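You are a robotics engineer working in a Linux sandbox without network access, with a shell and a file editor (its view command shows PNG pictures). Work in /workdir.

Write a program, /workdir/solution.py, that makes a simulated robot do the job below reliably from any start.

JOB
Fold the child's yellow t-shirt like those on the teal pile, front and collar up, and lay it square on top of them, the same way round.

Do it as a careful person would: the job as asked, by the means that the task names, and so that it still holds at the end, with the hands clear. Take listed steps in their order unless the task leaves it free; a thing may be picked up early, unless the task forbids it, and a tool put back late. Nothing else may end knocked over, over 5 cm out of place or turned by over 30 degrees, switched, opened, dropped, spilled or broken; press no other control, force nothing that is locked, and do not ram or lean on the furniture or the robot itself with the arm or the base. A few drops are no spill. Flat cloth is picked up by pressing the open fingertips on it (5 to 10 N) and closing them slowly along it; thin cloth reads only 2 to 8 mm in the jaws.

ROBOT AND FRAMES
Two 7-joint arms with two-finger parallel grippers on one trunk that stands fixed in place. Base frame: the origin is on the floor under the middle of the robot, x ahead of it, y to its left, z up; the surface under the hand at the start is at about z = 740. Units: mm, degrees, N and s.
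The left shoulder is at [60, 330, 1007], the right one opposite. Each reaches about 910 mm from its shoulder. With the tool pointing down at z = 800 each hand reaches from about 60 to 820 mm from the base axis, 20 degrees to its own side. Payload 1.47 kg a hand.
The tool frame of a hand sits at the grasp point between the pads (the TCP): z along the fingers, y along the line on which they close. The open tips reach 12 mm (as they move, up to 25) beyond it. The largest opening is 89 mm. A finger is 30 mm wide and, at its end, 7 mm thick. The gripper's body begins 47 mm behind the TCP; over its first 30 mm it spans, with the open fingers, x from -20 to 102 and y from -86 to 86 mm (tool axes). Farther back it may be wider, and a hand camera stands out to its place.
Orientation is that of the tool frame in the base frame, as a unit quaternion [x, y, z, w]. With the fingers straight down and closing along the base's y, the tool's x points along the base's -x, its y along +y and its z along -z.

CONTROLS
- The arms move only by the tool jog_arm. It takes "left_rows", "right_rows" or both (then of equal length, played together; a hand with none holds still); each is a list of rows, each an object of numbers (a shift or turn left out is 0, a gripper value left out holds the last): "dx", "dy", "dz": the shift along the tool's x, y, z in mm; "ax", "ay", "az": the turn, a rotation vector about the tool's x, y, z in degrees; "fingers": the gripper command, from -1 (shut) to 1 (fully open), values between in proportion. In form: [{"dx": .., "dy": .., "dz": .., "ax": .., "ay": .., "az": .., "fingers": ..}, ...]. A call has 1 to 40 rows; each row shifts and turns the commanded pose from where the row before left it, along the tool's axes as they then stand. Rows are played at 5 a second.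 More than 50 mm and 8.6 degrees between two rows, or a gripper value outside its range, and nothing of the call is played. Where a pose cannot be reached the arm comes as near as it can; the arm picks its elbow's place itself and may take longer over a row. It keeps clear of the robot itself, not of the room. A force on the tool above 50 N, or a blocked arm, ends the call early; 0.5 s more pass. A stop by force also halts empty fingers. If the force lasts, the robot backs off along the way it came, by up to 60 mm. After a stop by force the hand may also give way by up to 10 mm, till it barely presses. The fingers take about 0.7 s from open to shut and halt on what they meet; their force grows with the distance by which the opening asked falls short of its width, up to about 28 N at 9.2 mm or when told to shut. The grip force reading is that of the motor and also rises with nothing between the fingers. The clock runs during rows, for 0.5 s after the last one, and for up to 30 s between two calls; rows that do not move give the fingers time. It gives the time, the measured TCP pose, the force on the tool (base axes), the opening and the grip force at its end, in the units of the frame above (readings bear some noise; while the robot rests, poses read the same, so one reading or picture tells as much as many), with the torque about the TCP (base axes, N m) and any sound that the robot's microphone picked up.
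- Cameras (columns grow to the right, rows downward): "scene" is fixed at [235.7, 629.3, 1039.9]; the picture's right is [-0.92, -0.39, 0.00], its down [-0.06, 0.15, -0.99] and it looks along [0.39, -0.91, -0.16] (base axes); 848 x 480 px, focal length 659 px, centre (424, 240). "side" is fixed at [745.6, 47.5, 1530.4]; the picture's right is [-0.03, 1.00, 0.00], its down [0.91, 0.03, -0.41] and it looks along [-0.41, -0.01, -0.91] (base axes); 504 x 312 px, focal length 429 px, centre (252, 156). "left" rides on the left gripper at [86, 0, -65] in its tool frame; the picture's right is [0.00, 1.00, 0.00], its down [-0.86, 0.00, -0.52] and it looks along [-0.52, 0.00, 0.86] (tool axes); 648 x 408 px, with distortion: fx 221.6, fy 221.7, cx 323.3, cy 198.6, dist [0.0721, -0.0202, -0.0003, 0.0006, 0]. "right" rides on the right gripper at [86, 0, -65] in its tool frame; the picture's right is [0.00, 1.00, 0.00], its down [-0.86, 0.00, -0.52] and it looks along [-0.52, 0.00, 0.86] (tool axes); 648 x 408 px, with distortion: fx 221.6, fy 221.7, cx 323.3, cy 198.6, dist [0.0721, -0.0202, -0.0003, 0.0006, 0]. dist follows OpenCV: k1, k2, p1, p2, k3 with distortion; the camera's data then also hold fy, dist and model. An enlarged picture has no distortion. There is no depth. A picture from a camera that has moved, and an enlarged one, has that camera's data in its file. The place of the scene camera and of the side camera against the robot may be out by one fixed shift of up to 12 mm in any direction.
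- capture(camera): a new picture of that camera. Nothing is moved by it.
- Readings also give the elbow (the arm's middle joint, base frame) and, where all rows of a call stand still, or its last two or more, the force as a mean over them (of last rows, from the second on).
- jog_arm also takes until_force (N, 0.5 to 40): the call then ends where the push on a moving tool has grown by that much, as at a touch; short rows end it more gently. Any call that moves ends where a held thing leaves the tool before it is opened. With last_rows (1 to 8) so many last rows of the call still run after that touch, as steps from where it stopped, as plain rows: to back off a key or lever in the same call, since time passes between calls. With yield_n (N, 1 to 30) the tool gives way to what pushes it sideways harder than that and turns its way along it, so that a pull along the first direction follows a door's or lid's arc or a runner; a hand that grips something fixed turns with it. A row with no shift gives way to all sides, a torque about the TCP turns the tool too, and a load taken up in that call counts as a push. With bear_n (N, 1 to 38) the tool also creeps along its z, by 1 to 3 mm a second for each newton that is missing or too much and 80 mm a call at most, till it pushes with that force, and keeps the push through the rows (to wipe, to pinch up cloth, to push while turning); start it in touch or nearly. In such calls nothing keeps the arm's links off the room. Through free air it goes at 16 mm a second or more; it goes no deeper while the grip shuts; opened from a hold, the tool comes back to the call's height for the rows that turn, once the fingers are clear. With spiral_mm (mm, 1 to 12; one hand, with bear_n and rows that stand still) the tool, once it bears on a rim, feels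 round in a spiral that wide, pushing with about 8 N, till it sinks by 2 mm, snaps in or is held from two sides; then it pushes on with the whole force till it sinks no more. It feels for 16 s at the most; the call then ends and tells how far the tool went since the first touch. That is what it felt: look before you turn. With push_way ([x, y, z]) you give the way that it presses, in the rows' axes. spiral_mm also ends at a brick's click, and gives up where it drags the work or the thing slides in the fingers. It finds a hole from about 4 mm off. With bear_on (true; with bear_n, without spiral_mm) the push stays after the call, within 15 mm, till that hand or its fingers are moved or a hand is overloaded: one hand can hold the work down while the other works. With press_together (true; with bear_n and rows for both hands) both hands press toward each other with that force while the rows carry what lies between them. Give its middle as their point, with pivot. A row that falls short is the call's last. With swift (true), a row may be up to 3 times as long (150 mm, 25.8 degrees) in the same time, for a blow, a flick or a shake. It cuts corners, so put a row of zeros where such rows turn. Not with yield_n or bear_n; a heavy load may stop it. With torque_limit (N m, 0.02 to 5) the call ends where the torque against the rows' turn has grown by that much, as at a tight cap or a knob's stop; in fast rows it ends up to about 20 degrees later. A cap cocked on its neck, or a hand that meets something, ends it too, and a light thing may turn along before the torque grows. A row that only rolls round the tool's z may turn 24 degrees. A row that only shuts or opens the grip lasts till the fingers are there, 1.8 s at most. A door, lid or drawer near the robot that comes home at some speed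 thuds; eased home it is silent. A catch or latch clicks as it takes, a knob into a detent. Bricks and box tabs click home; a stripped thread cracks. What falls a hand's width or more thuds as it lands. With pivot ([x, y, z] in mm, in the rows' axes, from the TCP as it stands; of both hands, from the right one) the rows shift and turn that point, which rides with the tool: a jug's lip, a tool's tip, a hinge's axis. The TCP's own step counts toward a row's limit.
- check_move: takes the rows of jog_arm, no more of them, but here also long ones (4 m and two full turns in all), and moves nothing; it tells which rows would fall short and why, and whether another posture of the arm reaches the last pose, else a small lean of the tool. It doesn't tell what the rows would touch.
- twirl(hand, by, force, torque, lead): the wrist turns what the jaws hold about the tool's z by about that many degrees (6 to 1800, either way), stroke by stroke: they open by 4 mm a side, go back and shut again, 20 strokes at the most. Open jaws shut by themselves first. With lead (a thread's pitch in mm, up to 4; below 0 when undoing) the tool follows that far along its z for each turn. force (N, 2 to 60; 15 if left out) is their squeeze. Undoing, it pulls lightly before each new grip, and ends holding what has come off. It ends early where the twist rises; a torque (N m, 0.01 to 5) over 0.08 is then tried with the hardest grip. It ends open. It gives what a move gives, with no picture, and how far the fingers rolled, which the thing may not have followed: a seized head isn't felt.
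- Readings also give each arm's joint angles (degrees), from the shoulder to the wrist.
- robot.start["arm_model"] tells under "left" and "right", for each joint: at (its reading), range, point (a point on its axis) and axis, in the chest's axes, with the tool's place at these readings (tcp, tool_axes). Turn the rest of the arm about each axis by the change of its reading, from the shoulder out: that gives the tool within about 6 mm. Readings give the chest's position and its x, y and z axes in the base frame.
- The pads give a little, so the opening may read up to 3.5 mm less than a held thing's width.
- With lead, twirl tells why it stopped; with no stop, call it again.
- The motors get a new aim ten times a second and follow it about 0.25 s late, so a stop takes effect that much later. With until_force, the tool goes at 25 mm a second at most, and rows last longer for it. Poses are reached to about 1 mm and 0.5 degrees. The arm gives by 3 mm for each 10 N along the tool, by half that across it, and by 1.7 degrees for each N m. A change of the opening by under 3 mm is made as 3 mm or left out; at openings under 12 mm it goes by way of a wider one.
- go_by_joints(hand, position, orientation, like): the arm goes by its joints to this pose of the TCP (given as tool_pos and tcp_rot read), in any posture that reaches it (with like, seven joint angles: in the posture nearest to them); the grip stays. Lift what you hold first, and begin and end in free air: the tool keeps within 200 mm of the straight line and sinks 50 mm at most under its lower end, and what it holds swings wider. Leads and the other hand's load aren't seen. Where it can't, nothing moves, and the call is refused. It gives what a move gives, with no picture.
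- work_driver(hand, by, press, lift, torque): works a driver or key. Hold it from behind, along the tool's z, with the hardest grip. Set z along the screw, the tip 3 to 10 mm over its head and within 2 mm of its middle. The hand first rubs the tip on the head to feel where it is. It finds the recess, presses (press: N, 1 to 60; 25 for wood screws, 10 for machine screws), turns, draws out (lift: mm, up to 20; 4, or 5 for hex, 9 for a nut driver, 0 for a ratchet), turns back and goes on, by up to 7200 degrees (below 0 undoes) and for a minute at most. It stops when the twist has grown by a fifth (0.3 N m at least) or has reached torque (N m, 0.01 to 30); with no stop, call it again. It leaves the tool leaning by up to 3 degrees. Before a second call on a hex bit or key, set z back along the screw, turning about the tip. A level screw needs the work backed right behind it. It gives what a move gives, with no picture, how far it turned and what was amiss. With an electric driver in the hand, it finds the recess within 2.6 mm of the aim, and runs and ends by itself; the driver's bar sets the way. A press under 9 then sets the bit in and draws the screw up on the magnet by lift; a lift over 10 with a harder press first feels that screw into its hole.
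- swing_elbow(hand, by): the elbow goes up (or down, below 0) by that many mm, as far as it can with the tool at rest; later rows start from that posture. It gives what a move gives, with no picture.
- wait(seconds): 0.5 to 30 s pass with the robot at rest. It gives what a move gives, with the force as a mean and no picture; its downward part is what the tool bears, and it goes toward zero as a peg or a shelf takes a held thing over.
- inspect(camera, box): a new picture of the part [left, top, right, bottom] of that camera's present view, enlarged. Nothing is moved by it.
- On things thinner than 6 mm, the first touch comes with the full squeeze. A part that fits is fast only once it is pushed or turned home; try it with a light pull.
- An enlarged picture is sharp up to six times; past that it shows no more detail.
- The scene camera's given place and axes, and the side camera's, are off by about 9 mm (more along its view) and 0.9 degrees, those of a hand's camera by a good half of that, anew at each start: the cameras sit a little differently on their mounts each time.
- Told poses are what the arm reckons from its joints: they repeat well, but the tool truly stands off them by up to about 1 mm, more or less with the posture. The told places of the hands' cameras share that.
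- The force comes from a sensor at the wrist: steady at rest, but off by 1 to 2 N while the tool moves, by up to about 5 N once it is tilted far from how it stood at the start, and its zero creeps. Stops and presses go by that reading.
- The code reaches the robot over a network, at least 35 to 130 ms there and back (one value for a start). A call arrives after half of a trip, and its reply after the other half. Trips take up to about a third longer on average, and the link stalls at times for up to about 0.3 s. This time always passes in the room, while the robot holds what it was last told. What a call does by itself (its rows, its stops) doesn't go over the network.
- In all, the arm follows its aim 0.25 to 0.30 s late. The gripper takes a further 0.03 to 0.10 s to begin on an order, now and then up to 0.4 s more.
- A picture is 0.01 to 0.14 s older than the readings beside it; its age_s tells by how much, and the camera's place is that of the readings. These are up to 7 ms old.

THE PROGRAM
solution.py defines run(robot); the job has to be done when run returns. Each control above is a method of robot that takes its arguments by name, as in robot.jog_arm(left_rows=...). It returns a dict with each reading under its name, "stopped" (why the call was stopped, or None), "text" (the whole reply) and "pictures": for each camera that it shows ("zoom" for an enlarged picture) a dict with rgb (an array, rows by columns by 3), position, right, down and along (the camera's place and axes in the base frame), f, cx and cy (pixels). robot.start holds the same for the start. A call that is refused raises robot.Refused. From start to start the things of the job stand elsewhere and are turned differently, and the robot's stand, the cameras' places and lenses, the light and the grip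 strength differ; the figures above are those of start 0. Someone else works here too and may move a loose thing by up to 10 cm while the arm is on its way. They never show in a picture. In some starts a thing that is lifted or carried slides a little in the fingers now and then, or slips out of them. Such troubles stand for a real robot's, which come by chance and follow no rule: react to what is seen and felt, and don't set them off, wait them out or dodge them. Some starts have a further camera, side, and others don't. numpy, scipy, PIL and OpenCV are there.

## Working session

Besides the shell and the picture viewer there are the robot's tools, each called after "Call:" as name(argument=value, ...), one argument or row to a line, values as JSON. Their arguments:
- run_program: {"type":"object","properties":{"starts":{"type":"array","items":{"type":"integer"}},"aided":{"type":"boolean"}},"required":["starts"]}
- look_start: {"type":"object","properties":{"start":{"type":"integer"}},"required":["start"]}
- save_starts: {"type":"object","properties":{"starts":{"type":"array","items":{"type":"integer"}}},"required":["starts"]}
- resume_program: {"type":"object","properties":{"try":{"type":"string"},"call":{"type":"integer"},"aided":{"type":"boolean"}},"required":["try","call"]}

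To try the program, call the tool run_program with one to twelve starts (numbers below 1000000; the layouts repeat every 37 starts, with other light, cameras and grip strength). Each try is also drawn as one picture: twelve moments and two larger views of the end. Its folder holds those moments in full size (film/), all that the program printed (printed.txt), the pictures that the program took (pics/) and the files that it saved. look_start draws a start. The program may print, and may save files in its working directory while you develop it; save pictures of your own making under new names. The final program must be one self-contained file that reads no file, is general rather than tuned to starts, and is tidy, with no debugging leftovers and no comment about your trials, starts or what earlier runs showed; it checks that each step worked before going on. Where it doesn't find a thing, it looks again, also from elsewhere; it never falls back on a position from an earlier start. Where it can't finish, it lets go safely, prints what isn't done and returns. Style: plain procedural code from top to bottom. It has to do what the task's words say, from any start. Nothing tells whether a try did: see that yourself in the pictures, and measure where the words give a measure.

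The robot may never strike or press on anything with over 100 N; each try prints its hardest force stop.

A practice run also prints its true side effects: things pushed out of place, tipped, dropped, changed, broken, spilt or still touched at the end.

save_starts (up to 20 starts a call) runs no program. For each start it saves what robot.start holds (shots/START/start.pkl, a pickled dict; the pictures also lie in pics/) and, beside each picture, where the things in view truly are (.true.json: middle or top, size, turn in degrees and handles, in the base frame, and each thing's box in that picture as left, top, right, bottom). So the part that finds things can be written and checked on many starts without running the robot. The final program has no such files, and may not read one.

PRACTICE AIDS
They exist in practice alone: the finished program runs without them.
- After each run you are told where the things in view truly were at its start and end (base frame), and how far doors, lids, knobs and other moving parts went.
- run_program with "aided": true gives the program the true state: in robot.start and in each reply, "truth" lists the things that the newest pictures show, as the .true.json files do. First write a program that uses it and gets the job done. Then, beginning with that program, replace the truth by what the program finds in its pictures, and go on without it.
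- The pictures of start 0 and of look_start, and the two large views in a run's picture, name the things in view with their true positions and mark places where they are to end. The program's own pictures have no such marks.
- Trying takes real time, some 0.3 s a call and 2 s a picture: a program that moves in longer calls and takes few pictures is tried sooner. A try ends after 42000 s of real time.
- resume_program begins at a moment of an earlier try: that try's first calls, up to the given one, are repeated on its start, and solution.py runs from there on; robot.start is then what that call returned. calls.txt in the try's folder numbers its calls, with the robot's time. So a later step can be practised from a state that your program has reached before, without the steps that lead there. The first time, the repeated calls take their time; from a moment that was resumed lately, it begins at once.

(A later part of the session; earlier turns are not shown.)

View /workdir/view/a.png

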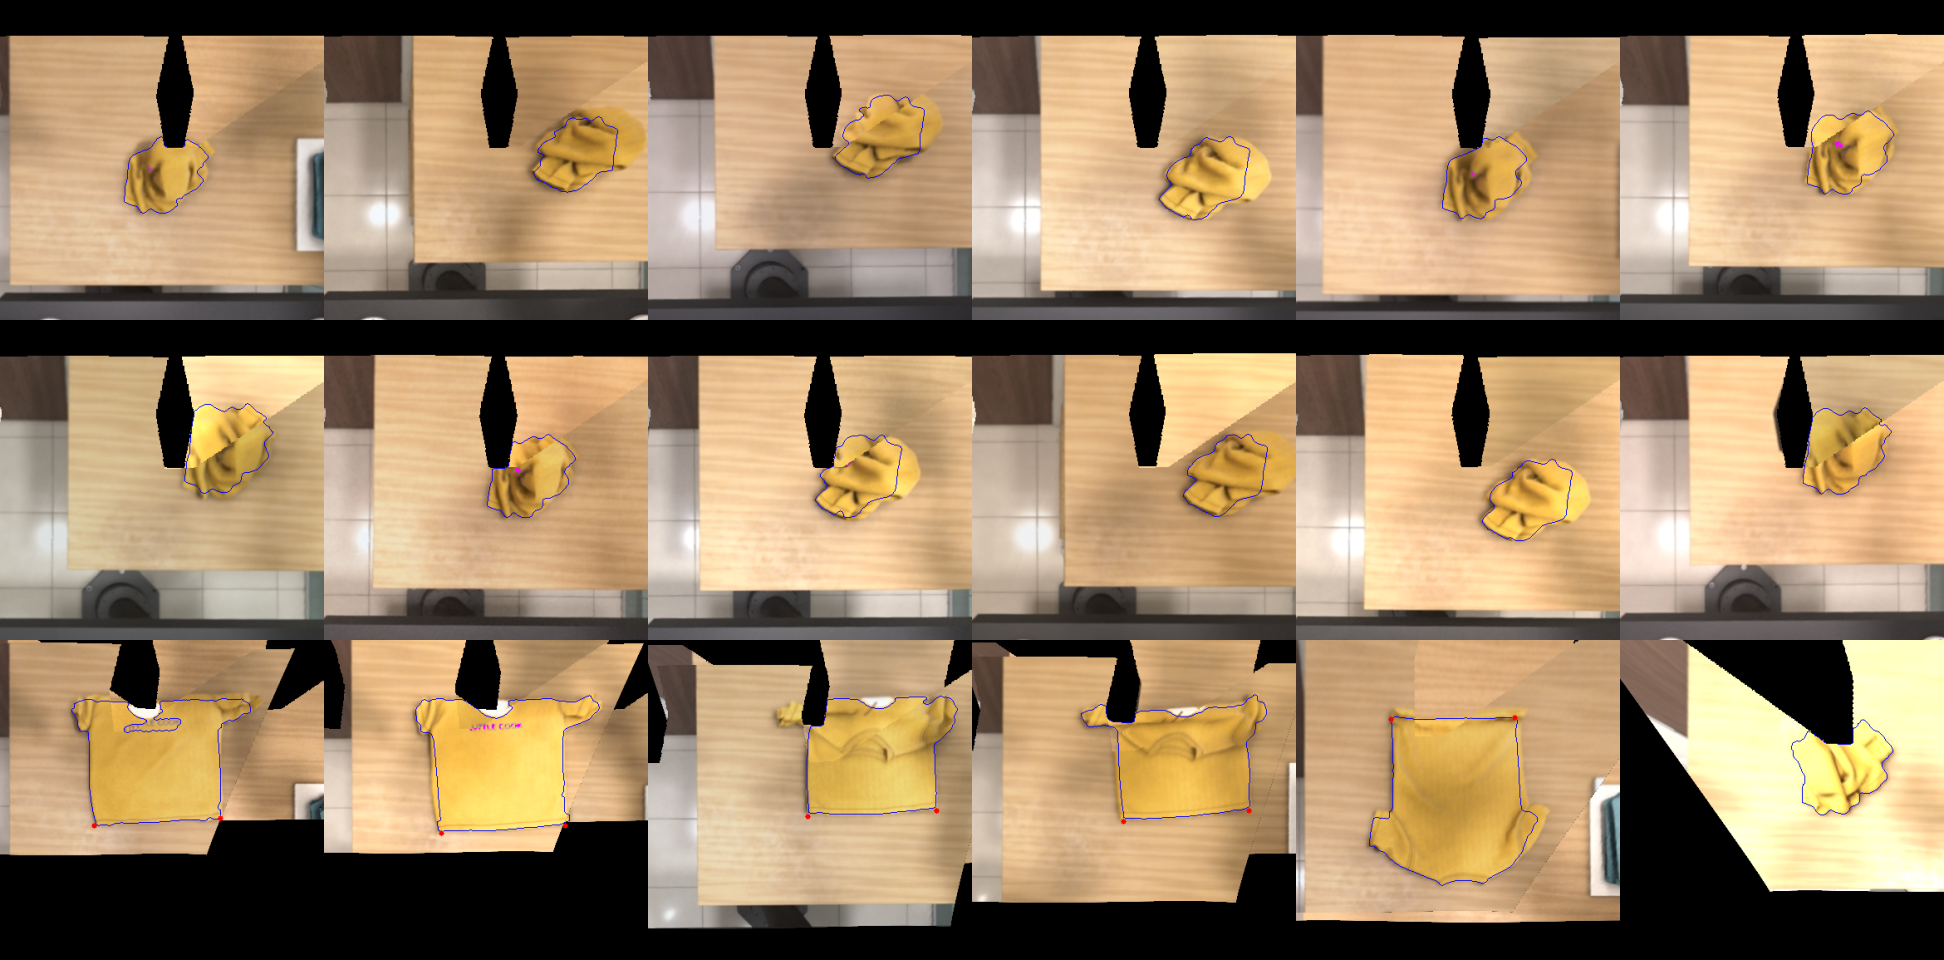

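```bash
cd /workdir; ls; ls src dev runs; cat src/a_core.py
```

```text
dev
pics
runs
shots
solution.py
src
start0
view
dev:
cal1.py
cal2.py
e1.py
e2.py
e3.py
e4.py
e5.py
kin.py
kin2.py
lib0.py
seg1.py
survey.py
survey2.py
t1.py
tl.py
util.py

runs:
003_start0
004_start0
004_start1
004_start10
004_start8
005_start0
006_start0
007_start0
008_start0
008_start11
008_start16
008_start18
008_start19
008_start2
008_start21
008_start25
008_start33
008_start4
008_start6
008_start9

src:
a_core.py
b_see.py
"""Spread a crumpled t-shirt, fold it like those on the pile and lay it on top of them.

Lengths are in mm and angles in degrees. Points on the table are (x, y) in the base frame and
heights are counted from the table top. A hand's place is that of its fingertips.
"""
import cv2
import numpy as np
from scipy import ndimage
from scipy.optimize import least_squares
from scipy.spatial.transform import Rotation

HANDS = ("left", "right")
SIDE = {"left": 1, "right": -1}
SHOULDER = {"left": np.array([60.0, 330.0]), "right": np.array([60.0, -330.0])}
OPEN = 89.0                  # widest opening
TIP = 24.3                   # fingertips beyond the TCP at small openings
LENS = np.array([86.0, 0.0, -65.0])   # a hand camera's nominal place in the tool frame
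CELL = 2.0                   # mesh of the top views
MAP_X, MAP_Y = np.arange(100, 1000, CELL), np.arange(-860, 620, CELL)

S = {}                       # the robot, its last readings and what has been measured


class Setback(Exception):
    """A step did not work; the shirt has to be looked at afresh."""


# ---------------------------------------------------------------- geometry

def unit(v):
    return np.asarray(v, float) / np.linalg.norm(v)


def left_of(v):
    return np.array([-v[1], v[0]])


def bearing(v):
    return np.degrees(np.arctan2(v[1], v[0]))


def heading(angle):
    return np.array([np.cos(np.radians(angle)), np.sin(np.radians(angle))])


def fit_line(t, value):
    """Slope, offset and typical misfit of a straight line, unmoved by a few strays."""
    keep = np.ones(len(t), bool)
    for _ in range(3):
        slope, offset = np.polyfit(t[keep], value[keep], 1)
        misfit = np.abs(value - slope * t - offset)
        keep = misfit <= max(2.0, np.percentile(misfit, 75))
    return slope, offset, np.percentile(misfit, 85)


# ---------------------------------------------------------------- arms

def call(name, **arguments):
    reply = getattr(S["robot"], name)(**arguments)
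    S["read"].update(reply)
    return reply


def reading(hand, name):
    return np.array(S["read"][f"{hand}_{name}"], float)


def attitude(yaw, lean):
    """Fingers down, closing along y turned by yaw, then tilted so that they point toward lean."""
    tilt = Rotation.from_rotvec([lean[1], -lean[0], 0], degrees=True)
    return tilt * Rotation.from_euler("z", yaw, degrees=True) * Rotation.from_quat([0, 1, 0, 0])


def tool_pose(hand, pose):
    turn = attitude(pose["yaw"], pose["lean"])
    tip = np.array([*pose["at"], S["table"][hand] + pose["up"]])
    return tip - turn.apply([0, 0, TIP]), turn


def adopt_reading(hand):
    """Take the measured pose as the commanded one."""
    pose, turn = S["pose"][hand], Rotation.from_quat(reading(hand, "tcp_rot"))
    along = turn.apply([0, 0, 1])
    tip = reading(hand, "tool_pos") + TIP * along
    lean = along[:2] / np.sinc(np.arccos(-along[2].clip(-1, 1)) / np.pi) * 180 / np.pi
    twist = (attitude(pose["yaw"], lean).inv() * turn).as_rotvec(degrees=True)[2]
    pose.update(at=tip[:2], up=tip[2] - S["table"][hand], lean=lean, yaw=pose["yaw"] - twist)


def blend(a, b, share):
    return {key: a[key] + (np.asarray(b[key], float) - a[key]) * share for key in a}


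def move(ways, step=45.0, rows=1, **options):
    """Lead the hands together through their waypoints; tells whether they got to the end.

    A waypoint gives any of at, up, yaw, lean and gap; what it leaves out stays. Each leg takes
    at least `rows` rows (or the waypoint's own "rows") of at most `step` mm.
    """
    poses = {hand: [S["pose"][hand]] for hand in ways}
    for leg in zip(*ways.values()):
        count, ends = rows, {}
        for hand, waypoint in zip(ways, leg):
            start = poses[hand][-1]
            ends[hand] = {key: waypoint.get(key, start[key]) for key in start}
            shift = np.linalg.norm(tool_pose(hand, ends[hand])[0] - tool_pose(hand, start)[0])
            turn = np.hypot(ends[hand]["yaw"] - start["yaw"], np.linalg.norm(ends[hand]["lean"] - start["lean"]))
            count = max(count, waypoint.get("rows", 1), int(np.ceil(max(shift / step, turn / 8.0))))
        for hand in ways:
            start = poses[hand][-1]
            poses[hand] += [blend(start, ends[hand], (i + 1) / count) for i in range(count)]
    total = len(next(iter(poses.values()))) - 1
    for first in range(0, total, 40):
        last, played = min(first + 40, total), {}
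        for hand in ways:
            played[f"{hand}_rows"] = []
            for a, b in zip(poses[hand][first:last], poses[hand][first + 1:last + 1]):
                (p, turn_p), (q, turn_q) = tool_pose(hand, a), tool_pose(hand, b)
                values = [*turn_p.inv().apply(q - p), *(turn_p.inv() * turn_q).as_rotvec(degrees=True),
                          np.clip(2 * b["gap"] / OPEN - 1, -1, 1)]
                played[f"{hand}_rows"].append(dict(zip(("dx", "dy", "dz", "ax", "ay", "az", "fingers"), map(float, values))))
        stopped = call("jog_arm", **played, **options)["stopped"]
        arrived = not stopped
        for hand in ways:
            S["pose"][hand] = poses[hand][last]
            place, turn = tool_pose(hand, S["pose"][hand])
            astray = np.linalg.norm(reading(hand, "tool_pos") - place)
            askew = np.degrees((turn.inv() * Rotation.from_quat(reading(hand, "tcp_rot"))).magnitude())
            pressing = abs(reading(hand, "wrist_force")[2]) > 2 or S["pose"][hand]["up"] < 15
            if stopped or astray > 15 or askew > 4:
                arrived = False
            if not arrived or not pressing:
                adopt_reading(hand)
        if not arrived:
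            return False
    return True


def yaw_for(hand, closing, point, near):
    """The yaw within the wrist's range at this point that closes along `closing`, nearest to `near`."""
    outward = SIDE[hand] * bearing(point - SHOULDER[hand])
    choices = bearing(closing) - 90 + 180 * np.arange(-3, 4)
    choices = [yaw for yaw in choices if 8 < SIDE[hand] * yaw - outward < 350]
    return min(choices, key=lambda yaw: abs(yaw - near))


def lean_to_reach(hand, point, up, toward):
    """The least lean toward that side with which the arm reaches the point."""
    for angle in range(0, 60, 2):
        sin, cos = np.sin(np.radians(angle)), np.cos(np.radians(angle))
        wrist = np.array([*(point - SHOULDER[hand] - 271 * sin * toward), S["table"][hand] + up + 271 * cos - 1007])
        if np.linalg.norm(wrist) < 698:
            break
    return angle * toward


def reset_posture(hand, pose):
    """Go to a pose in free air with the elbow straight up."""
    place, turn = tool_pose(hand, pose)
    inward = -SIDE[hand] * bearing(pose["at"] - SHOULDER[hand])
    like = [inward, 0, 0, 100, 0, 80, inward + SIDE[hand] * pose["yaw"] - 180]
    try:
        call("go_by_joints", hand=hand, position=place.tolist(), orientation=turn.as_quat().tolist(),
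             like=[float(angle) for angle in like])
    except S["robot"].Refused:
        return False
    S["pose"][hand]["yaw"] = pose["yaw"]
    adopt_reading(hand)
    return True


def holds(hand):
    return reading(hand, "gripper_width") > 1.0


# ---------------------------------------------------------------- cameras

def shoot(hand):
    """A picture from a hand's camera, with its pose corrected by the measured mount."""
    camera = dict(call("capture", camera=hand)["pictures"][hand])
    tool = Rotation.from_quat(reading(hand, "tcp_rot"))
    shift, roll = S["mount"][hand]
    camera["position"] = camera["position"] + tool.apply(shift)
    for axis in ("right", "down", "along"):
        camera[axis] = Rotation.from_rotvec(tool.apply(roll)).apply(camera[axis])
    camera.update(hand=hand, tool=tool, tcp=reading(hand, "tool_pos"), gap=float(reading(hand, "gripper_width")))
    return camera


def project(camera, points):
    offset = np.asarray(points, float) - camera["position"]
    depth = np.maximum(offset @ camera["along"], 1e-3)
    x, y = offset @ camera["right"] / depth, offset @ camera["down"] / depth
    k1, k2, p1, p2, k3 = camera["dist"]
    r2 = np.minimum(x * x + y * y, 3.2)
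    scale = 1 + k1 * r2 + k2 * r2 ** 2 + k3 * r2 ** 3
    x, y = (x * scale + 2 * p1 * x * y + p2 * (r2 + 2 * x * x), y * scale + p1 * (r2 + 2 * y * y) + 2 * p2 * x * y)
    return np.stack([camera["cx"] - 0.5 + camera["f"] * x, camera["cy"] - 0.5 + camera["fy"] * y], -1)


def project_from_tool(camera, points):
    return project(camera, camera["tcp"] + camera["tool"].apply(np.array(points, float)))


def measure_mount(hand):
    """Find how the camera sits on the hand from where the open fingertips show against the table."""
    S["mount"][hand] = (np.zeros(3), np.zeros(3))
    camera = shoot(hand)
    corners = [[15, side * (camera["gap"] / 2 + 4.2), 9.9] for side in (-1, 1)]
    seen = []
    for pixel in project_from_tool(camera, corners):
        left, top = pixel.astype(int) - [45, 35]
        window = cv2.resize(camera["rgb"][top:top + 80, left:left + 90].max(2).astype(np.float32), None, fx=4, fy=4)
        dark, bright = np.percentile(window, [3, 70])
        finger = largest_blob(window < dark + 0.4 * (bright - dark))
        row = np.argmax(finger.sum(1) >= 24)
        if row == 0 or row > 300 or finger[row + 4].sum() > 90:
            return False
        column = np.nonzero(finger[row + 2:row + 6])[1].mean()
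        seen.append([left + (column + 0.5) / 4 - 0.5, top + (row + 0.5) / 4 - 0.5])
    sight = unit([15, 0, 9.9] - LENS)

    def misfit(error):
        moved = LENS + Rotation.from_rotvec(-error[3] * sight).apply(corners - LENS - error[:3])
        return (project_from_tool(camera, moved) - seen).ravel()

    error = least_squares(misfit, np.zeros(4)).x
    if np.linalg.norm(error[:3]) > 25:
        return False
    S["mount"][hand] = (error[:3], error[3] * sight)
    return True


def clear_view(camera):
    """The pixels that the hand's own fingers do not hide."""
    clear = np.ones(camera["rgb"].shape[:2], np.uint8)
    half = camera["gap"] / 2
    tip = TIP if half < 25 else TIP - (half - 25) * 0.6
    for side in (-1, 1):
        box = [[x, side * (half + y), z] for x in (-17, 17)
               for y, z in ((-2, tip + 2), (10, tip + 2), (-2, tip - 45), (24, tip - 45), (-12, -50), (45, -50))]
        cv2.fillConvexPoly(clear, cv2.convexHull(project_from_tool(camera, box).astype(np.int32)), 0)
    clear[int(0.83 * len(clear)):] = 0
    return cv2.erode(clear, np.ones((5, 5), np.uint8))


def sample(camera, points, up):
    """The colours that a camera sees at these places of a level plane, and where it sees them."""
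    height = np.full(points.shape[:-1] + (1,), S["table"][camera["hand"]] + up)
    pixel = project(camera, np.concatenate([points, height], -1)).astype(np.float32)
    colour = cv2.remap(cv2.GaussianBlur(camera["rgb"].astype(np.float32), (0, 0), 0.7), pixel, None, cv2.INTER_LINEAR)
    return colour + 2, cv2.remap(clear_view(camera), pixel, None, cv2.INTER_NEAREST) > 0


def map_points():
    return np.stack(np.meshgrid(MAP_X, MAP_Y, indexing="ij"), -1)


def patch(origin, axis, along, across):
    """A mesh of points: rows along the axis, columns across it to its left."""
    return origin + along[:, None, None] * axis + across[None, :, None] * left_of(axis)


def cut(field, points):
    """A top view's values at these points."""
    cell = ((points - [MAP_X[0], MAP_Y[0]]) / CELL)[..., ::-1].astype(np.float32)
    return cv2.remap(field.astype(np.float32), cell, None, cv2.INTER_LINEAR)


def largest_blob(mask):
    labels, count = ndimage.label(mask)
    return labels == 1 + np.argmax(np.bincount(labels.ravel())[1:]) if count else mask


def disc(radius):
    size = 2 * int(round(radius / CELL)) + 1
    return cv2.getStructuringElement(cv2.MORPH_ELLIPSE, (size, size))


def opened(mask, radius):
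    return cv2.morphologyEx(mask.astype(np.uint8), cv2.MORPH_OPEN, disc(radius)) > 0


def closed(mask, radius):
    return cv2.morphologyEx(mask.astype(np.uint8), cv2.MORPH_CLOSE, disc(radius)) > 0


def outline(mask):
    contour = max(cv2.findContours(mask.astype(np.uint8), cv2.RETR_EXTERNAL, cv2.CHAIN_APPROX_NONE)[0], key=len)
    return contour[:, 0, ::-1] * CELL + [MAP_X[0], MAP_Y[0]]


def spans(mask, scale):
    """For each row of a mask its first and last place on that scale; NaN for an empty row."""
    some = np.where(mask.any(1), 1.0, np.nan)
    return some * scale[mask.argmax(1)], some * scale[::-1][mask[:, ::-1].argmax(1)]
```

```bash
cd /workdir; cat src/b_see.py; cat dev/tl.py; cat dev/util.py
```

```text
# ---------------------------------------------------------------- what is on the table

def yellowness(colour):
    return (colour[..., 1] - colour[..., 2]) / colour[..., 1]


def learn_colours(hand, colour, seen):
    """How yellow the wood and the shirt look to this camera."""
    yellow = yellowness(colour)
    ahead = (np.abs(MAP_X - 550)[:, None] < 280) & (np.abs(MAP_Y)[None, :] < 300)
    warm = seen & ahead & (colour[..., 0] > 70) & (colour[..., 1] < 250) & (yellow > 0.1)
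    if warm.sum() < 200:
        warm = seen & ahead
    wood = np.percentile(yellow[warm], 30)
    wood = np.median(yellow[warm & (yellow < wood + 0.12)])
    shirt = yellow[seen & (colour[..., 0] > 70) & (yellow > wood + 0.17)]
    if wood < 0.48 or hand not in S["colours"]:
        S["colours"][hand] = (wood, np.median(shirt) if len(shirt) > 500 else wood + 0.32)


def shirt_score(hand, colour):
    """Above zero on the shirt. Where green is overexposed, everything looks paler."""
    wood, shirt = S["colours"][hand]
    burnt = np.clip((colour[..., 1] - 247) / 8, 0, 1)
    limit = wood + (shirt - wood) * (0.55 - 0.33 * burnt)
    return np.where(colour[..., 0] > 45, yellowness(colour) - limit, -0.05)


def survey(cameras, up=4.0):
    """One top view from several pictures: the shirt's outline, its print and the bare table."""
    points = map_points()
    score = np.full(points.shape[:2], np.inf)
    wood, white, ink = (np.zeros(points.shape[:2], bool) for _ in range(3))
    views = []
    for camera in cameras:
        colour, seen = sample(camera, points, up)
        learn_colours(camera["hand"], colour, seen)
        own = shirt_score(camera["hand"], colour)
        score = np.where(seen, np.minimum(score, own), score)
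        level, yellow = S["colours"][camera["hand"]][0], yellowness(colour)
        bright = np.median(colour[..., 0][seen & (np.abs(yellow - level) < 0.05)])
        wood |= seen & (yellow > 0.66 * level) & (own < 0) & (colour[..., 0] > 0.55 * bright)
        white |= seen & (yellow < level - 0.15) & (colour[..., 2] > 0.7 * bright)
        ink |= seen & (own < -0.05) & (colour[..., 0] < 0.9 * bright)
        views.append((colour, seen))
    unseen = np.isinf(score)
    yellow = opened((score > 0) & ~unseen, 3)
    cloth = largest_blob(closed(yellow, 4))
    if cloth.sum() * CELL ** 2 < 6000:
        return None
    white = opened(white, 5)
    labels, _ = ndimage.label(white)
    motif = np.zeros_like(cloth)
    for label in np.unique(labels[ndimage.binary_dilation(cloth, disc(6)) & white]):
        blob = labels == label
        if blob.sum() * CELL ** 2 < 6000 and cloth[ndimage.binary_dilation(blob, disc(6)) & ~blob].mean() > 0.3:
            motif |= blob
    cloth = ndimage.binary_fill_holes(closed(cloth | motif, 5))
    inner = ndimage.binary_erosion(cloth, disc(14))
    return {"cloth": cloth, "outline": outline(cloth), "motif": motif, "wood": opened(wood & ~cloth, 4),
            "letters": ink & inner & ~ndimage.binary_dilation(motif, disc(8)), "views": views,
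            "cut off": (ndimage.binary_dilation(cloth, disc(4)) & unseen).sum() > 12}


def table_edges(view):
    """The table's near edge (x) and its left edge (y)."""
    top = largest_blob(closed(view["wood"] | view["cloth"], 12))
    middle = view["outline"].mean(0)
    near = spans(top.T[np.abs(MAP_Y - middle[1]) < 250], MAP_X)[0]
    near = np.nanpercentile(near, 35)
    return near, np.nanmedian(spans(top[(MAP_X > near + 30) & (MAP_X < near + 350)], MAP_Y)[1])


def teal_blob(camera, up):
    colour, seen = sample(camera, map_points(), up)
    teal = np.where(seen & (colour[..., 2] > 30), (colour[..., 2] - colour[..., 0]) / colour[..., 2], 0)
    strongest = cv2.blur(teal, (30, 30))
    level = strongest.max()
    labels, _ = ndimage.label(opened(teal > 0.55 * level, 4))
    label = labels.ravel()[strongest.argmax()]
    if level < 0.12 or label == 0:
        return None
    return ndimage.binary_fill_holes(labels == label)


def box_of(mask):
    """Middle, long axis, length and width of a roughly oblong patch, by its two long sides."""
    middle, size, angle = cv2.minAreaRect(outline(mask).astype(np.float32))
    middle, axis = np.array(middle), heading(angle if size[0] >= size[1] else angle + 90)
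    scale = np.arange(-300.0, 301)
    for _ in range(2):
        shape = cut(mask, patch(middle, axis, scale, scale)) > 0.5
        right, left = spans(shape, scale)
        body = (np.abs(scale) < 0.33 * max(size)) & ~np.isnan(right)
        slope, offset, _ = fit_line(scale[body], (right + left)[body] / 2)
        width = np.median((left - right)[body])
        back, front = spans(shape.T[np.abs(scale - offset) < 0.4 * width], scale)
        back, front = np.nanpercentile(back, 10), np.nanpercentile(front, 90)
        middle = middle + axis * (back + front) / 2 + left_of(axis) * offset
        axis = unit(axis + slope * left_of(axis))
    return {"middle": middle, "axis": axis, "length": front - back, "width": width}


def neck_dip(mask, box, axis):
    """How far the middle of that end lies back from the collar's two points."""
    along, across = np.arange(0.0, 200), np.arange(-70.0, 71)
    end = spans(cut(mask, patch(box["middle"], axis, along, across)).T > 0.5, along)[1]
    return (np.nanmax(end[across < -30]) + np.nanmax(end[across > 30])) / 2 - np.nanmean(end[np.abs(across) < 20])


def find_hem(view):
    """A straight end of the shirt's width with square corners: its middle, the way up the shirt, its corners."""
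    points = view["outline"]
    hull = cv2.approxPolyDP(cv2.convexHull(points.astype(np.float32)), 12, True)[:, 0]
    depth, across = np.arange(-40.0, 140), np.arange(-300.0, 301)
    found = []
    for a, b in zip(hull, np.roll(hull, -1, 0)):
        if np.linalg.norm(b - a) < 150:
            continue
        middle, axis = (a + b) / 2, left_of(unit(b - a))
        if axis @ (points.mean(0) - middle) < 0:
            axis = -axis
        for _ in range(2):
            shape = cut(view["cloth"], patch(middle, axis, depth, across)) > 0.5
            right, left = spans(shape, across)
            body = (depth > 30) & (depth < 115) & ~np.isnan(right)
            if body.sum() < 60 or np.median((left - right)[body]) < 200:
                break
            sides = [fit_line(depth[body], edge[body]) for edge in (right, left)]
            end = spans(shape.T, depth)[0]
            between = (across > sides[0][1] + 20) & (across < sides[1][1] - 20) & ~np.isnan(end)
            if between.sum() < 100:
                break
            slope, offset, misfit = fit_line(across[between], end[between])
            corners = [middle + left_of(axis) * side[1] + axis * (offset + slope * side[1]) for side in sides]
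            middle, axis = np.mean(corners, 0), -left_of(unit(corners[1] - corners[0]))
        else:
            width = np.linalg.norm(corners[1] - corners[0])
            misfit = max(misfit / 1.5, sides[0][2], sides[1][2])
            if 265 < width < 350 and misfit < 8 and max(abs(side[0]) for side in sides) < 0.3:
                found.append({"middle": middle, "axis": axis, "corners": corners, "width": width, "misfit": misfit,
                              "length": ((points - middle) @ axis).max()})
    return min(found, key=lambda hem: hem["misfit"], default=None)

import sys;sys.path.insert(0,'/workdir/dev')
import util,glob,numpy as np,cv2,re
from scipy.spatial.transform import Rotation
src=''.join(open('/workdir/src/'+f).read() for f in ('a_core.py','b_see.py'))
exec(src)
def fresh(): S.update(table=dict(left=740.,right=740.),colours={},mount={},read={})
def cam(f,gap=88.9):
    c=util.load(f)
    A=np.array([[0,1,0],[-0.8562,0,-0.5167],[-0.5167,0,0.8562]]); B=np.array([c['right'],c['down'],c['along']]); R=B.T@A
    c.update(hand='left' if 'left' in f.split('/')[-1] else 'right',tool=Rotation.from_matrix(R),tcp=c['position']-R@LENS,gap=gap)
    return c
def draw(view,extra=None,k=0,x=(130,900),y=(-330,450),scale=1):
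    col=np.zeros(view['views'][0][0].shape,np.float32)
    for c,s in view['views'][::-1]: col[s]=c[s]
    im=col.clip(0,255).astype(np.uint8)
    im[view['letters']]=(255,0,255); im[view['motif']]=(0,255,255)
    im=cv2.resize(im,None,fx=scale,fy=scale,interpolation=cv2.INTER_CUBIC)
    def px(p): return tuple((((np.array(p)-[MAP_X[0],MAP_Y[0]])/CELL+0.5)*scale)[::-1].astype(int).tolist())
    for p in view['outline']: im[px(p)[::-1]]=(0,0,255)
    for p in extra or []: cv2.circle(im,px(p),3,(255,0,0),-1)
    a,b=px((x[0],y[0])),px((x[1],y[1]))
    return im[a[1]:b[1],a[0]:b[0]][::-1,::-1]
import json,glob,os,numpy as np,cv2
def load(path):
    path=path[:-4] if path.endswith('.png') else path
    c=json.load(open(path+'.json'))
    c={k:(np.array(v,float) if isinstance(v,list) else v) for k,v in c.items()}
    c['rgb']=cv2.imread(path+'.png')[:,:,::-1].copy()
    return c
def project(c,P):
    d=np.asarray(P,float)-c['position']
    z=d@c['along']; x=d@c['right']/z; y=d@c['down']/z
    if c.get('dist') is not None:
        k1,k2,p1,p2,k3=c['dist']; r2=x*x+y*y; s=1+k1*r2+k2*r2*r2+k3*r2**3
        x,y=x*s+2*p1*x*y+p2*(r2+2*x*x), y*s+p1*(r2+2*y*y)+2*p2*x*y
    return np.stack([c['cx']+c['f']*x,c['cy']+c.get('fy',c['f'])*y],-1)
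def ortho(c,x0,x1,y0,y1,z=745,res=1.0):
    # picture rows = -x (far at top), cols = -y
    xs=np.arange(x1,x0,-res); ys=np.arange(y1,y0,-res)
    X,Y=np.meshgrid(xs,ys,indexing='ij')
    uv=project(c,np.stack([X,Y,np.full_like(X,z)],-1)).astype(np.float32)
    return cv2.remap(c['rgb'],uv[...,0],uv[...,1],cv2.INTER_LINEAR)
def grid(im,x1,y1,res=1.0,step=50):
    im=im.copy()
    for x in range(-1000,1200,step):
        r=int((x1-x)/res)
        if 0<=r<im.shape[0]:
            cv2.line(im,(0,r),(8,r),(255,0,0),1); cv2.putText(im,str(x),(9,r+4),0,0.35,(255,0,0),1)
            for y in range(-1000,1200,step):
                cv2.circle(im,(int((y1-y)/res),r),1,(0,0,255),-1)
    for y in range(-1000,1200,step):
        r=int((y1-y)/res)
        if 0<=r<im.shape[1]:
            cv2.line(im,(r,0),(r,8),(255,0,0),1); cv2.putText(im,str(y),(r-10,18),0,0.35,(255,0,0),1)
    return im
def sheet(ims,path,cols=3,h=400,labels=None):
    ims=[cv2.resize(np.ascontiguousarray(i),(int(i.shape[1]*h/i.shape[0]),h),interpolation=cv2.INTER_AREA) for i in ims]
    if labels:
        for i,l in zip(ims,labels): cv2.putText(i,str(l),(5,h-8),0,0.55,(255,0,255),2)
    rows=[np.hstack(ims[i:i+cols]) for i in range(0,len(ims),cols)]
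    w=max(r.shape[1] for r in rows)
    cv2.imwrite(path,np.vstack([np.pad(r,((0,0),(0,w-r.shape[1]),(0,0))) for r in rows])[:,:,::-1])
```

```bash
cd /workdir; cat dev/lib0.py; cat dev/e5.py; cat dev/kin.py
```

```text
import time, pickle
import numpy as np, cv2
from scipy.spatial.transform import Rotation as Rot

S = {}
_print = print
def print(*a, **k):
    with open('log.txt', 'a') as f: _print(*a, file=f)
HANDS = ("left", "right")

def note(r):
    for k, v in r.items():
        if k not in ("pictures", "text"):
            S[k] = v
    S["reply"] = r
    return r

def pos(h): return np.array(S[h + "_tool_pos"], float)
def rot(h): return Rot.from_quat(S[h + "_tcp_rot"])

def down(yaw=0.0, lean=0.0, toward=0.0):
    base = Rot.from_euler("z", yaw, degrees=True) * Rot.from_quat([0, 1, 0, 0])
    t = np.radians(toward)
    return Rot.from_rotvec(np.radians(lean) * np.array([np.sin(t), -np.cos(t), 0])) * base

def rows_along(p, R, legs):
    rows = []
    for (q, Q, g, n) in legs:
        d = (np.array(q, float) - p) / n
        a = (R.inv() * Q).as_rotvec() / n
        for i in range(n):
            s = R.inv().apply(d); an = np.degrees(a)
            row = dict(dx=s[0], dy=s[1], dz=s[2], ax=an[0], ay=an[1], az=an[2])
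            if g is not None: row["fingers"] = g
            rows.append({k: float(v) for k, v in row.items()})
            R = R * Rot.from_rotvec(a)
        p = np.array(q, float)
    return rows

def go(left=None, right=None, step=45.0, turn=8.0, **kw):
    """left/right: list of (pos, rot or None, fingers or None)"""
    paths = {h: w for h, w in (("left", left), ("right", right)) if w is not None}
    paths = {h: ([w] if isinstance(w, tuple) else w) for h, w in paths.items()}
    m = max(len(w) for w in paths.values())
    cur = {h: (pos(h), rot(h)) for h in paths}
    legs = {h: [] for h in paths}
    for i in range(m):
        n = 1; nxt = {}
        for h, w in paths.items():
            wp = tuple(w[min(i, len(w) - 1)]) + (None, None)
            q = cur[h][0] if wp[0] is None else np.array(wp[0], float)
            Q = cur[h][1] if wp[1] is None else wp[1]
            n = max(n, int(np.ceil(np.linalg.norm(q - cur[h][0]) / step)), int(np.ceil(np.degrees((cur[h][1].inv() * Q).magnitude()) / turn)))
            nxt[h] = (q, Q, wp[2])
        for h in paths:
            legs[h].append(nxt[h] + (n,)); cur[h] = nxt[h][:2]
    rows = {h: rows_along(pos(h), rot(h), legs[h]) for h in paths}
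    N = len(next(iter(rows.values())))
    for i in range(0, N, 40):
        t0 = time.time()
        r = note(S["robot"].jog_arm(**{h + "_rows": rows[h][i:i + 40] for h in rows}, **kw))
        log("go", N, time.time() - t0)
        if r["stopped"]: break
    return r

def log(*a):
    r = S["reply"]
    print(*a, "| t", S["clock"], "L", S["left_tool_pos"], S["left_gripper_width"], S["left_wrist_force"], "R", S["right_tool_pos"], S["right_gripper_width"], S["right_wrist_force"], r.get("stopped"), list(r.get("pictures", {})), flush=True)

def truth():
    t = S["reply"].get("truth")
    print("truth", t, flush=True)

def shoot(cam, box=None):
    t0 = time.time()
    r = note(S["robot"].capture(camera=cam) if box is None else S["robot"].inspect(camera=cam, box=[int(b) for b in box]))
    return r["pictures"][cam if box is None else "zoom"]

def begin(robot):
    S["robot"] = robot
    note(robot.start)

def grip(w): return float(np.clip(w / 44.5 - 1, -1, 1))
def tip(w): return 12 + 55 * (np.sqrt(1 - ((w - 18) / 110) ** 2) - 0.7644)
def shirt():
    t = S["reply"].get("truth")
    t = t["things"] if isinstance(t, dict) else t
    for x in t or []:
        if "yellow" in x["name"]: S["shirt"] = x
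    return S.get("shirt")
def tr(tag=""):
    x = shirt(); print("TRUE", tag, x["centre"], x["own_corners"], x["neck"], x["lies_open"], x["top_z"], flush=True)
def jog(**kw):
    t0 = time.time()
    r = note(S["robot"].jog_arm(**kw)); log("jog", round(time.time() - t0, 1)); return r
def pinch(hands, w=45, force=7, n=4, wait=3):
    rows = [{"fingers": grip(w)}] * wait + [{"fingers": grip(w * (1 - (i + 1) / n))} for i in range(n)]
    return jog(**{h + "_rows": rows for h in hands}, bear_n=force)

def project(c, P):
    d = np.asarray(P, float) - c["position"]
    z = d @ c["along"]; x = d @ c["right"] / z; y = d @ c["down"] / z
    if c.get("dist") is not None:
        k1, k2, p1, p2, k3 = c["dist"]; r2 = x * x + y * y; s = 1 + k1 * r2 + k2 * r2 * r2 + k3 * r2 ** 3
        x, y = x * s + 2 * p1 * x * y + p2 * (r2 + 2 * x * x), y * s + p1 * (r2 + 2 * y * y) + 2 * p2 * x * y
    return np.stack([c["cx"] + c["f"] * x, c["cy"] + c.get("fy", c["f"]) * y], -1)
def zoom(cam, P, r):
    c = shoot(cam)
    u = project(c, P); k = r * c["f"] / np.linalg.norm(np.array(P) - c["position"])
    H, W = c["rgb"].shape[:2]
    b = [max(0, u[0] - k * 1.5), max(0, u[1] - k), min(W, u[0] + k * 1.5), min(H, u[1] + k)]
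    if b[2] - b[0] > 20 and b[3] - b[1] > 20: return shoot(cam, b)
def V(*a): return np.array(a, float)
def warn(r):
    for l in r["text"].split("\n"):
        if "reach" in l or "short" in l or "stopped" in l or "clear" in l: print("   !!", l[:260])
def run(robot):
    begin(robot)
    t = shirt(); c = t["centre"]
    py = c[1] - 430
    warn(go(left=([420, 260, 1150], down(0, 20, 180)), right=([420, -200, 1150], down(0, 20, 180))))
    shoot("left"); shoot("right"); shoot("right", [162, 102, 486, 306])
    warn(go(right=([c[0] - 30, py, 1000], down(0, 25, 180))))
    shoot("right"); shoot("right", [162, 50, 486, 300])
    warn(go(right=([c[0] - 50, py - 40, 980], down(-90, 10, 90))))
    shoot("right")
    warn(go(right=([c[0] - 50, py, 980], down(-179, 10, 0))))
    shoot("right")
    warn(go(left=([330, 250, 900], down(0), grip(26))))
    shoot("left")
    warn(go(left=([330, 250, 775], down(0), grip(26))))
    shoot("left")
    go(left=([330, 250, 750],), until_force=4)
    z = pos("left")[2]
    for name, extra in (("dx.3", {"dx": 0.3}), ("dx.6", {"dx": 0.6}), ("dx1.1", {"dx": 1.1}), ("az.5", {"az": 0.5})):
        go(left=[(V(330, 250, z + 5), None, grip(26)), (V(330, 250, z + 5),), (V(330, 250, z - 1.5),)])
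        t0 = S["clock"]
        jog(left_rows=[dict(extra, fingers=grip(26 * (1 - (i + 1) / 4))) for i in range(4)])
        print(name, S["clock"] - t0)
    shoot("left")
    t0 = S["clock"]
    go(left=[(V(330, 250, z + 5), None, grip(26)), (V(330, 250, z + 5),), (V(330, 250, z - 1.5),)])
    print("go", S["clock"] - t0); t0 = S["clock"]
    jog(left_rows=[dict(fingers=-1)])
    print("single", S["clock"] - t0)
    go(left=(V(330, 250, z + 100), None, 1))
import pickle,numpy as np
from scipy.spatial.transform import Rotation as Rot
M=pickle.load(open('/workdir/shots/0/start.pkl','rb'))['arm_model']
CH=np.array([0,0,1007.])
def fk(h,q,full=False):
    m=M[h]; R=np.eye(3); t=np.zeros(3); pts=[];axs=[]
    for a,p,d in zip(np.array(m['axis']),np.array(m['point']),np.radians(np.array(q)-m['at'])):
        a=a/np.linalg.norm(a)
        pts.append(R@p+t+CH); axs.append(R@a)
        Q=Rot.from_rotvec(a*d).as_matrix()
        t=t+R@(p-Q@p); R=R@Q
    p=R@np.array(m['tcp'])+t+CH; T=R@np.array(m['tool_axes']).T
    return (p,T,np.array(pts),np.array(axs)) if full else (p,T)
def ik(h,p,R,q0,it=60):
    q=np.array(q0,float); rg=np.array(M[h]['range'])
    for i in range(it):
        x,T,pts,axs=fk(h,q,True)
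        e=np.r_[(p-x)/300,Rot.from_matrix(R.as_matrix()@T.T).as_rotvec()]
        if np.linalg.norm(e)<1e-3: break
        J=np.vstack([np.cross(axs,x-pts).T/300,axs.T])
        dq=J.T@np.linalg.solve(J@J.T+0.003*np.eye(6),e)
        dq*=min(1,0.3/np.abs(dq).max())
        q=np.clip(q+np.degrees(dq),rg[:,0],rg[:,1])
    return q,np.linalg.norm(e[:3])*300,np.degrees(np.linalg.norm(e[3:]))
if __name__=='__main__':
    np.set_printoptions(precision=1,suppress=True)
    print(fk('left',[36.7, 30.1, -10.3, 23.0, 6.5, 127.0, -148.3]))
    for h in ('left','right'):
        p,T,pts,axs=fk(h,np.zeros(7),True); print(p,T,pts,axs,sep='\n')
```

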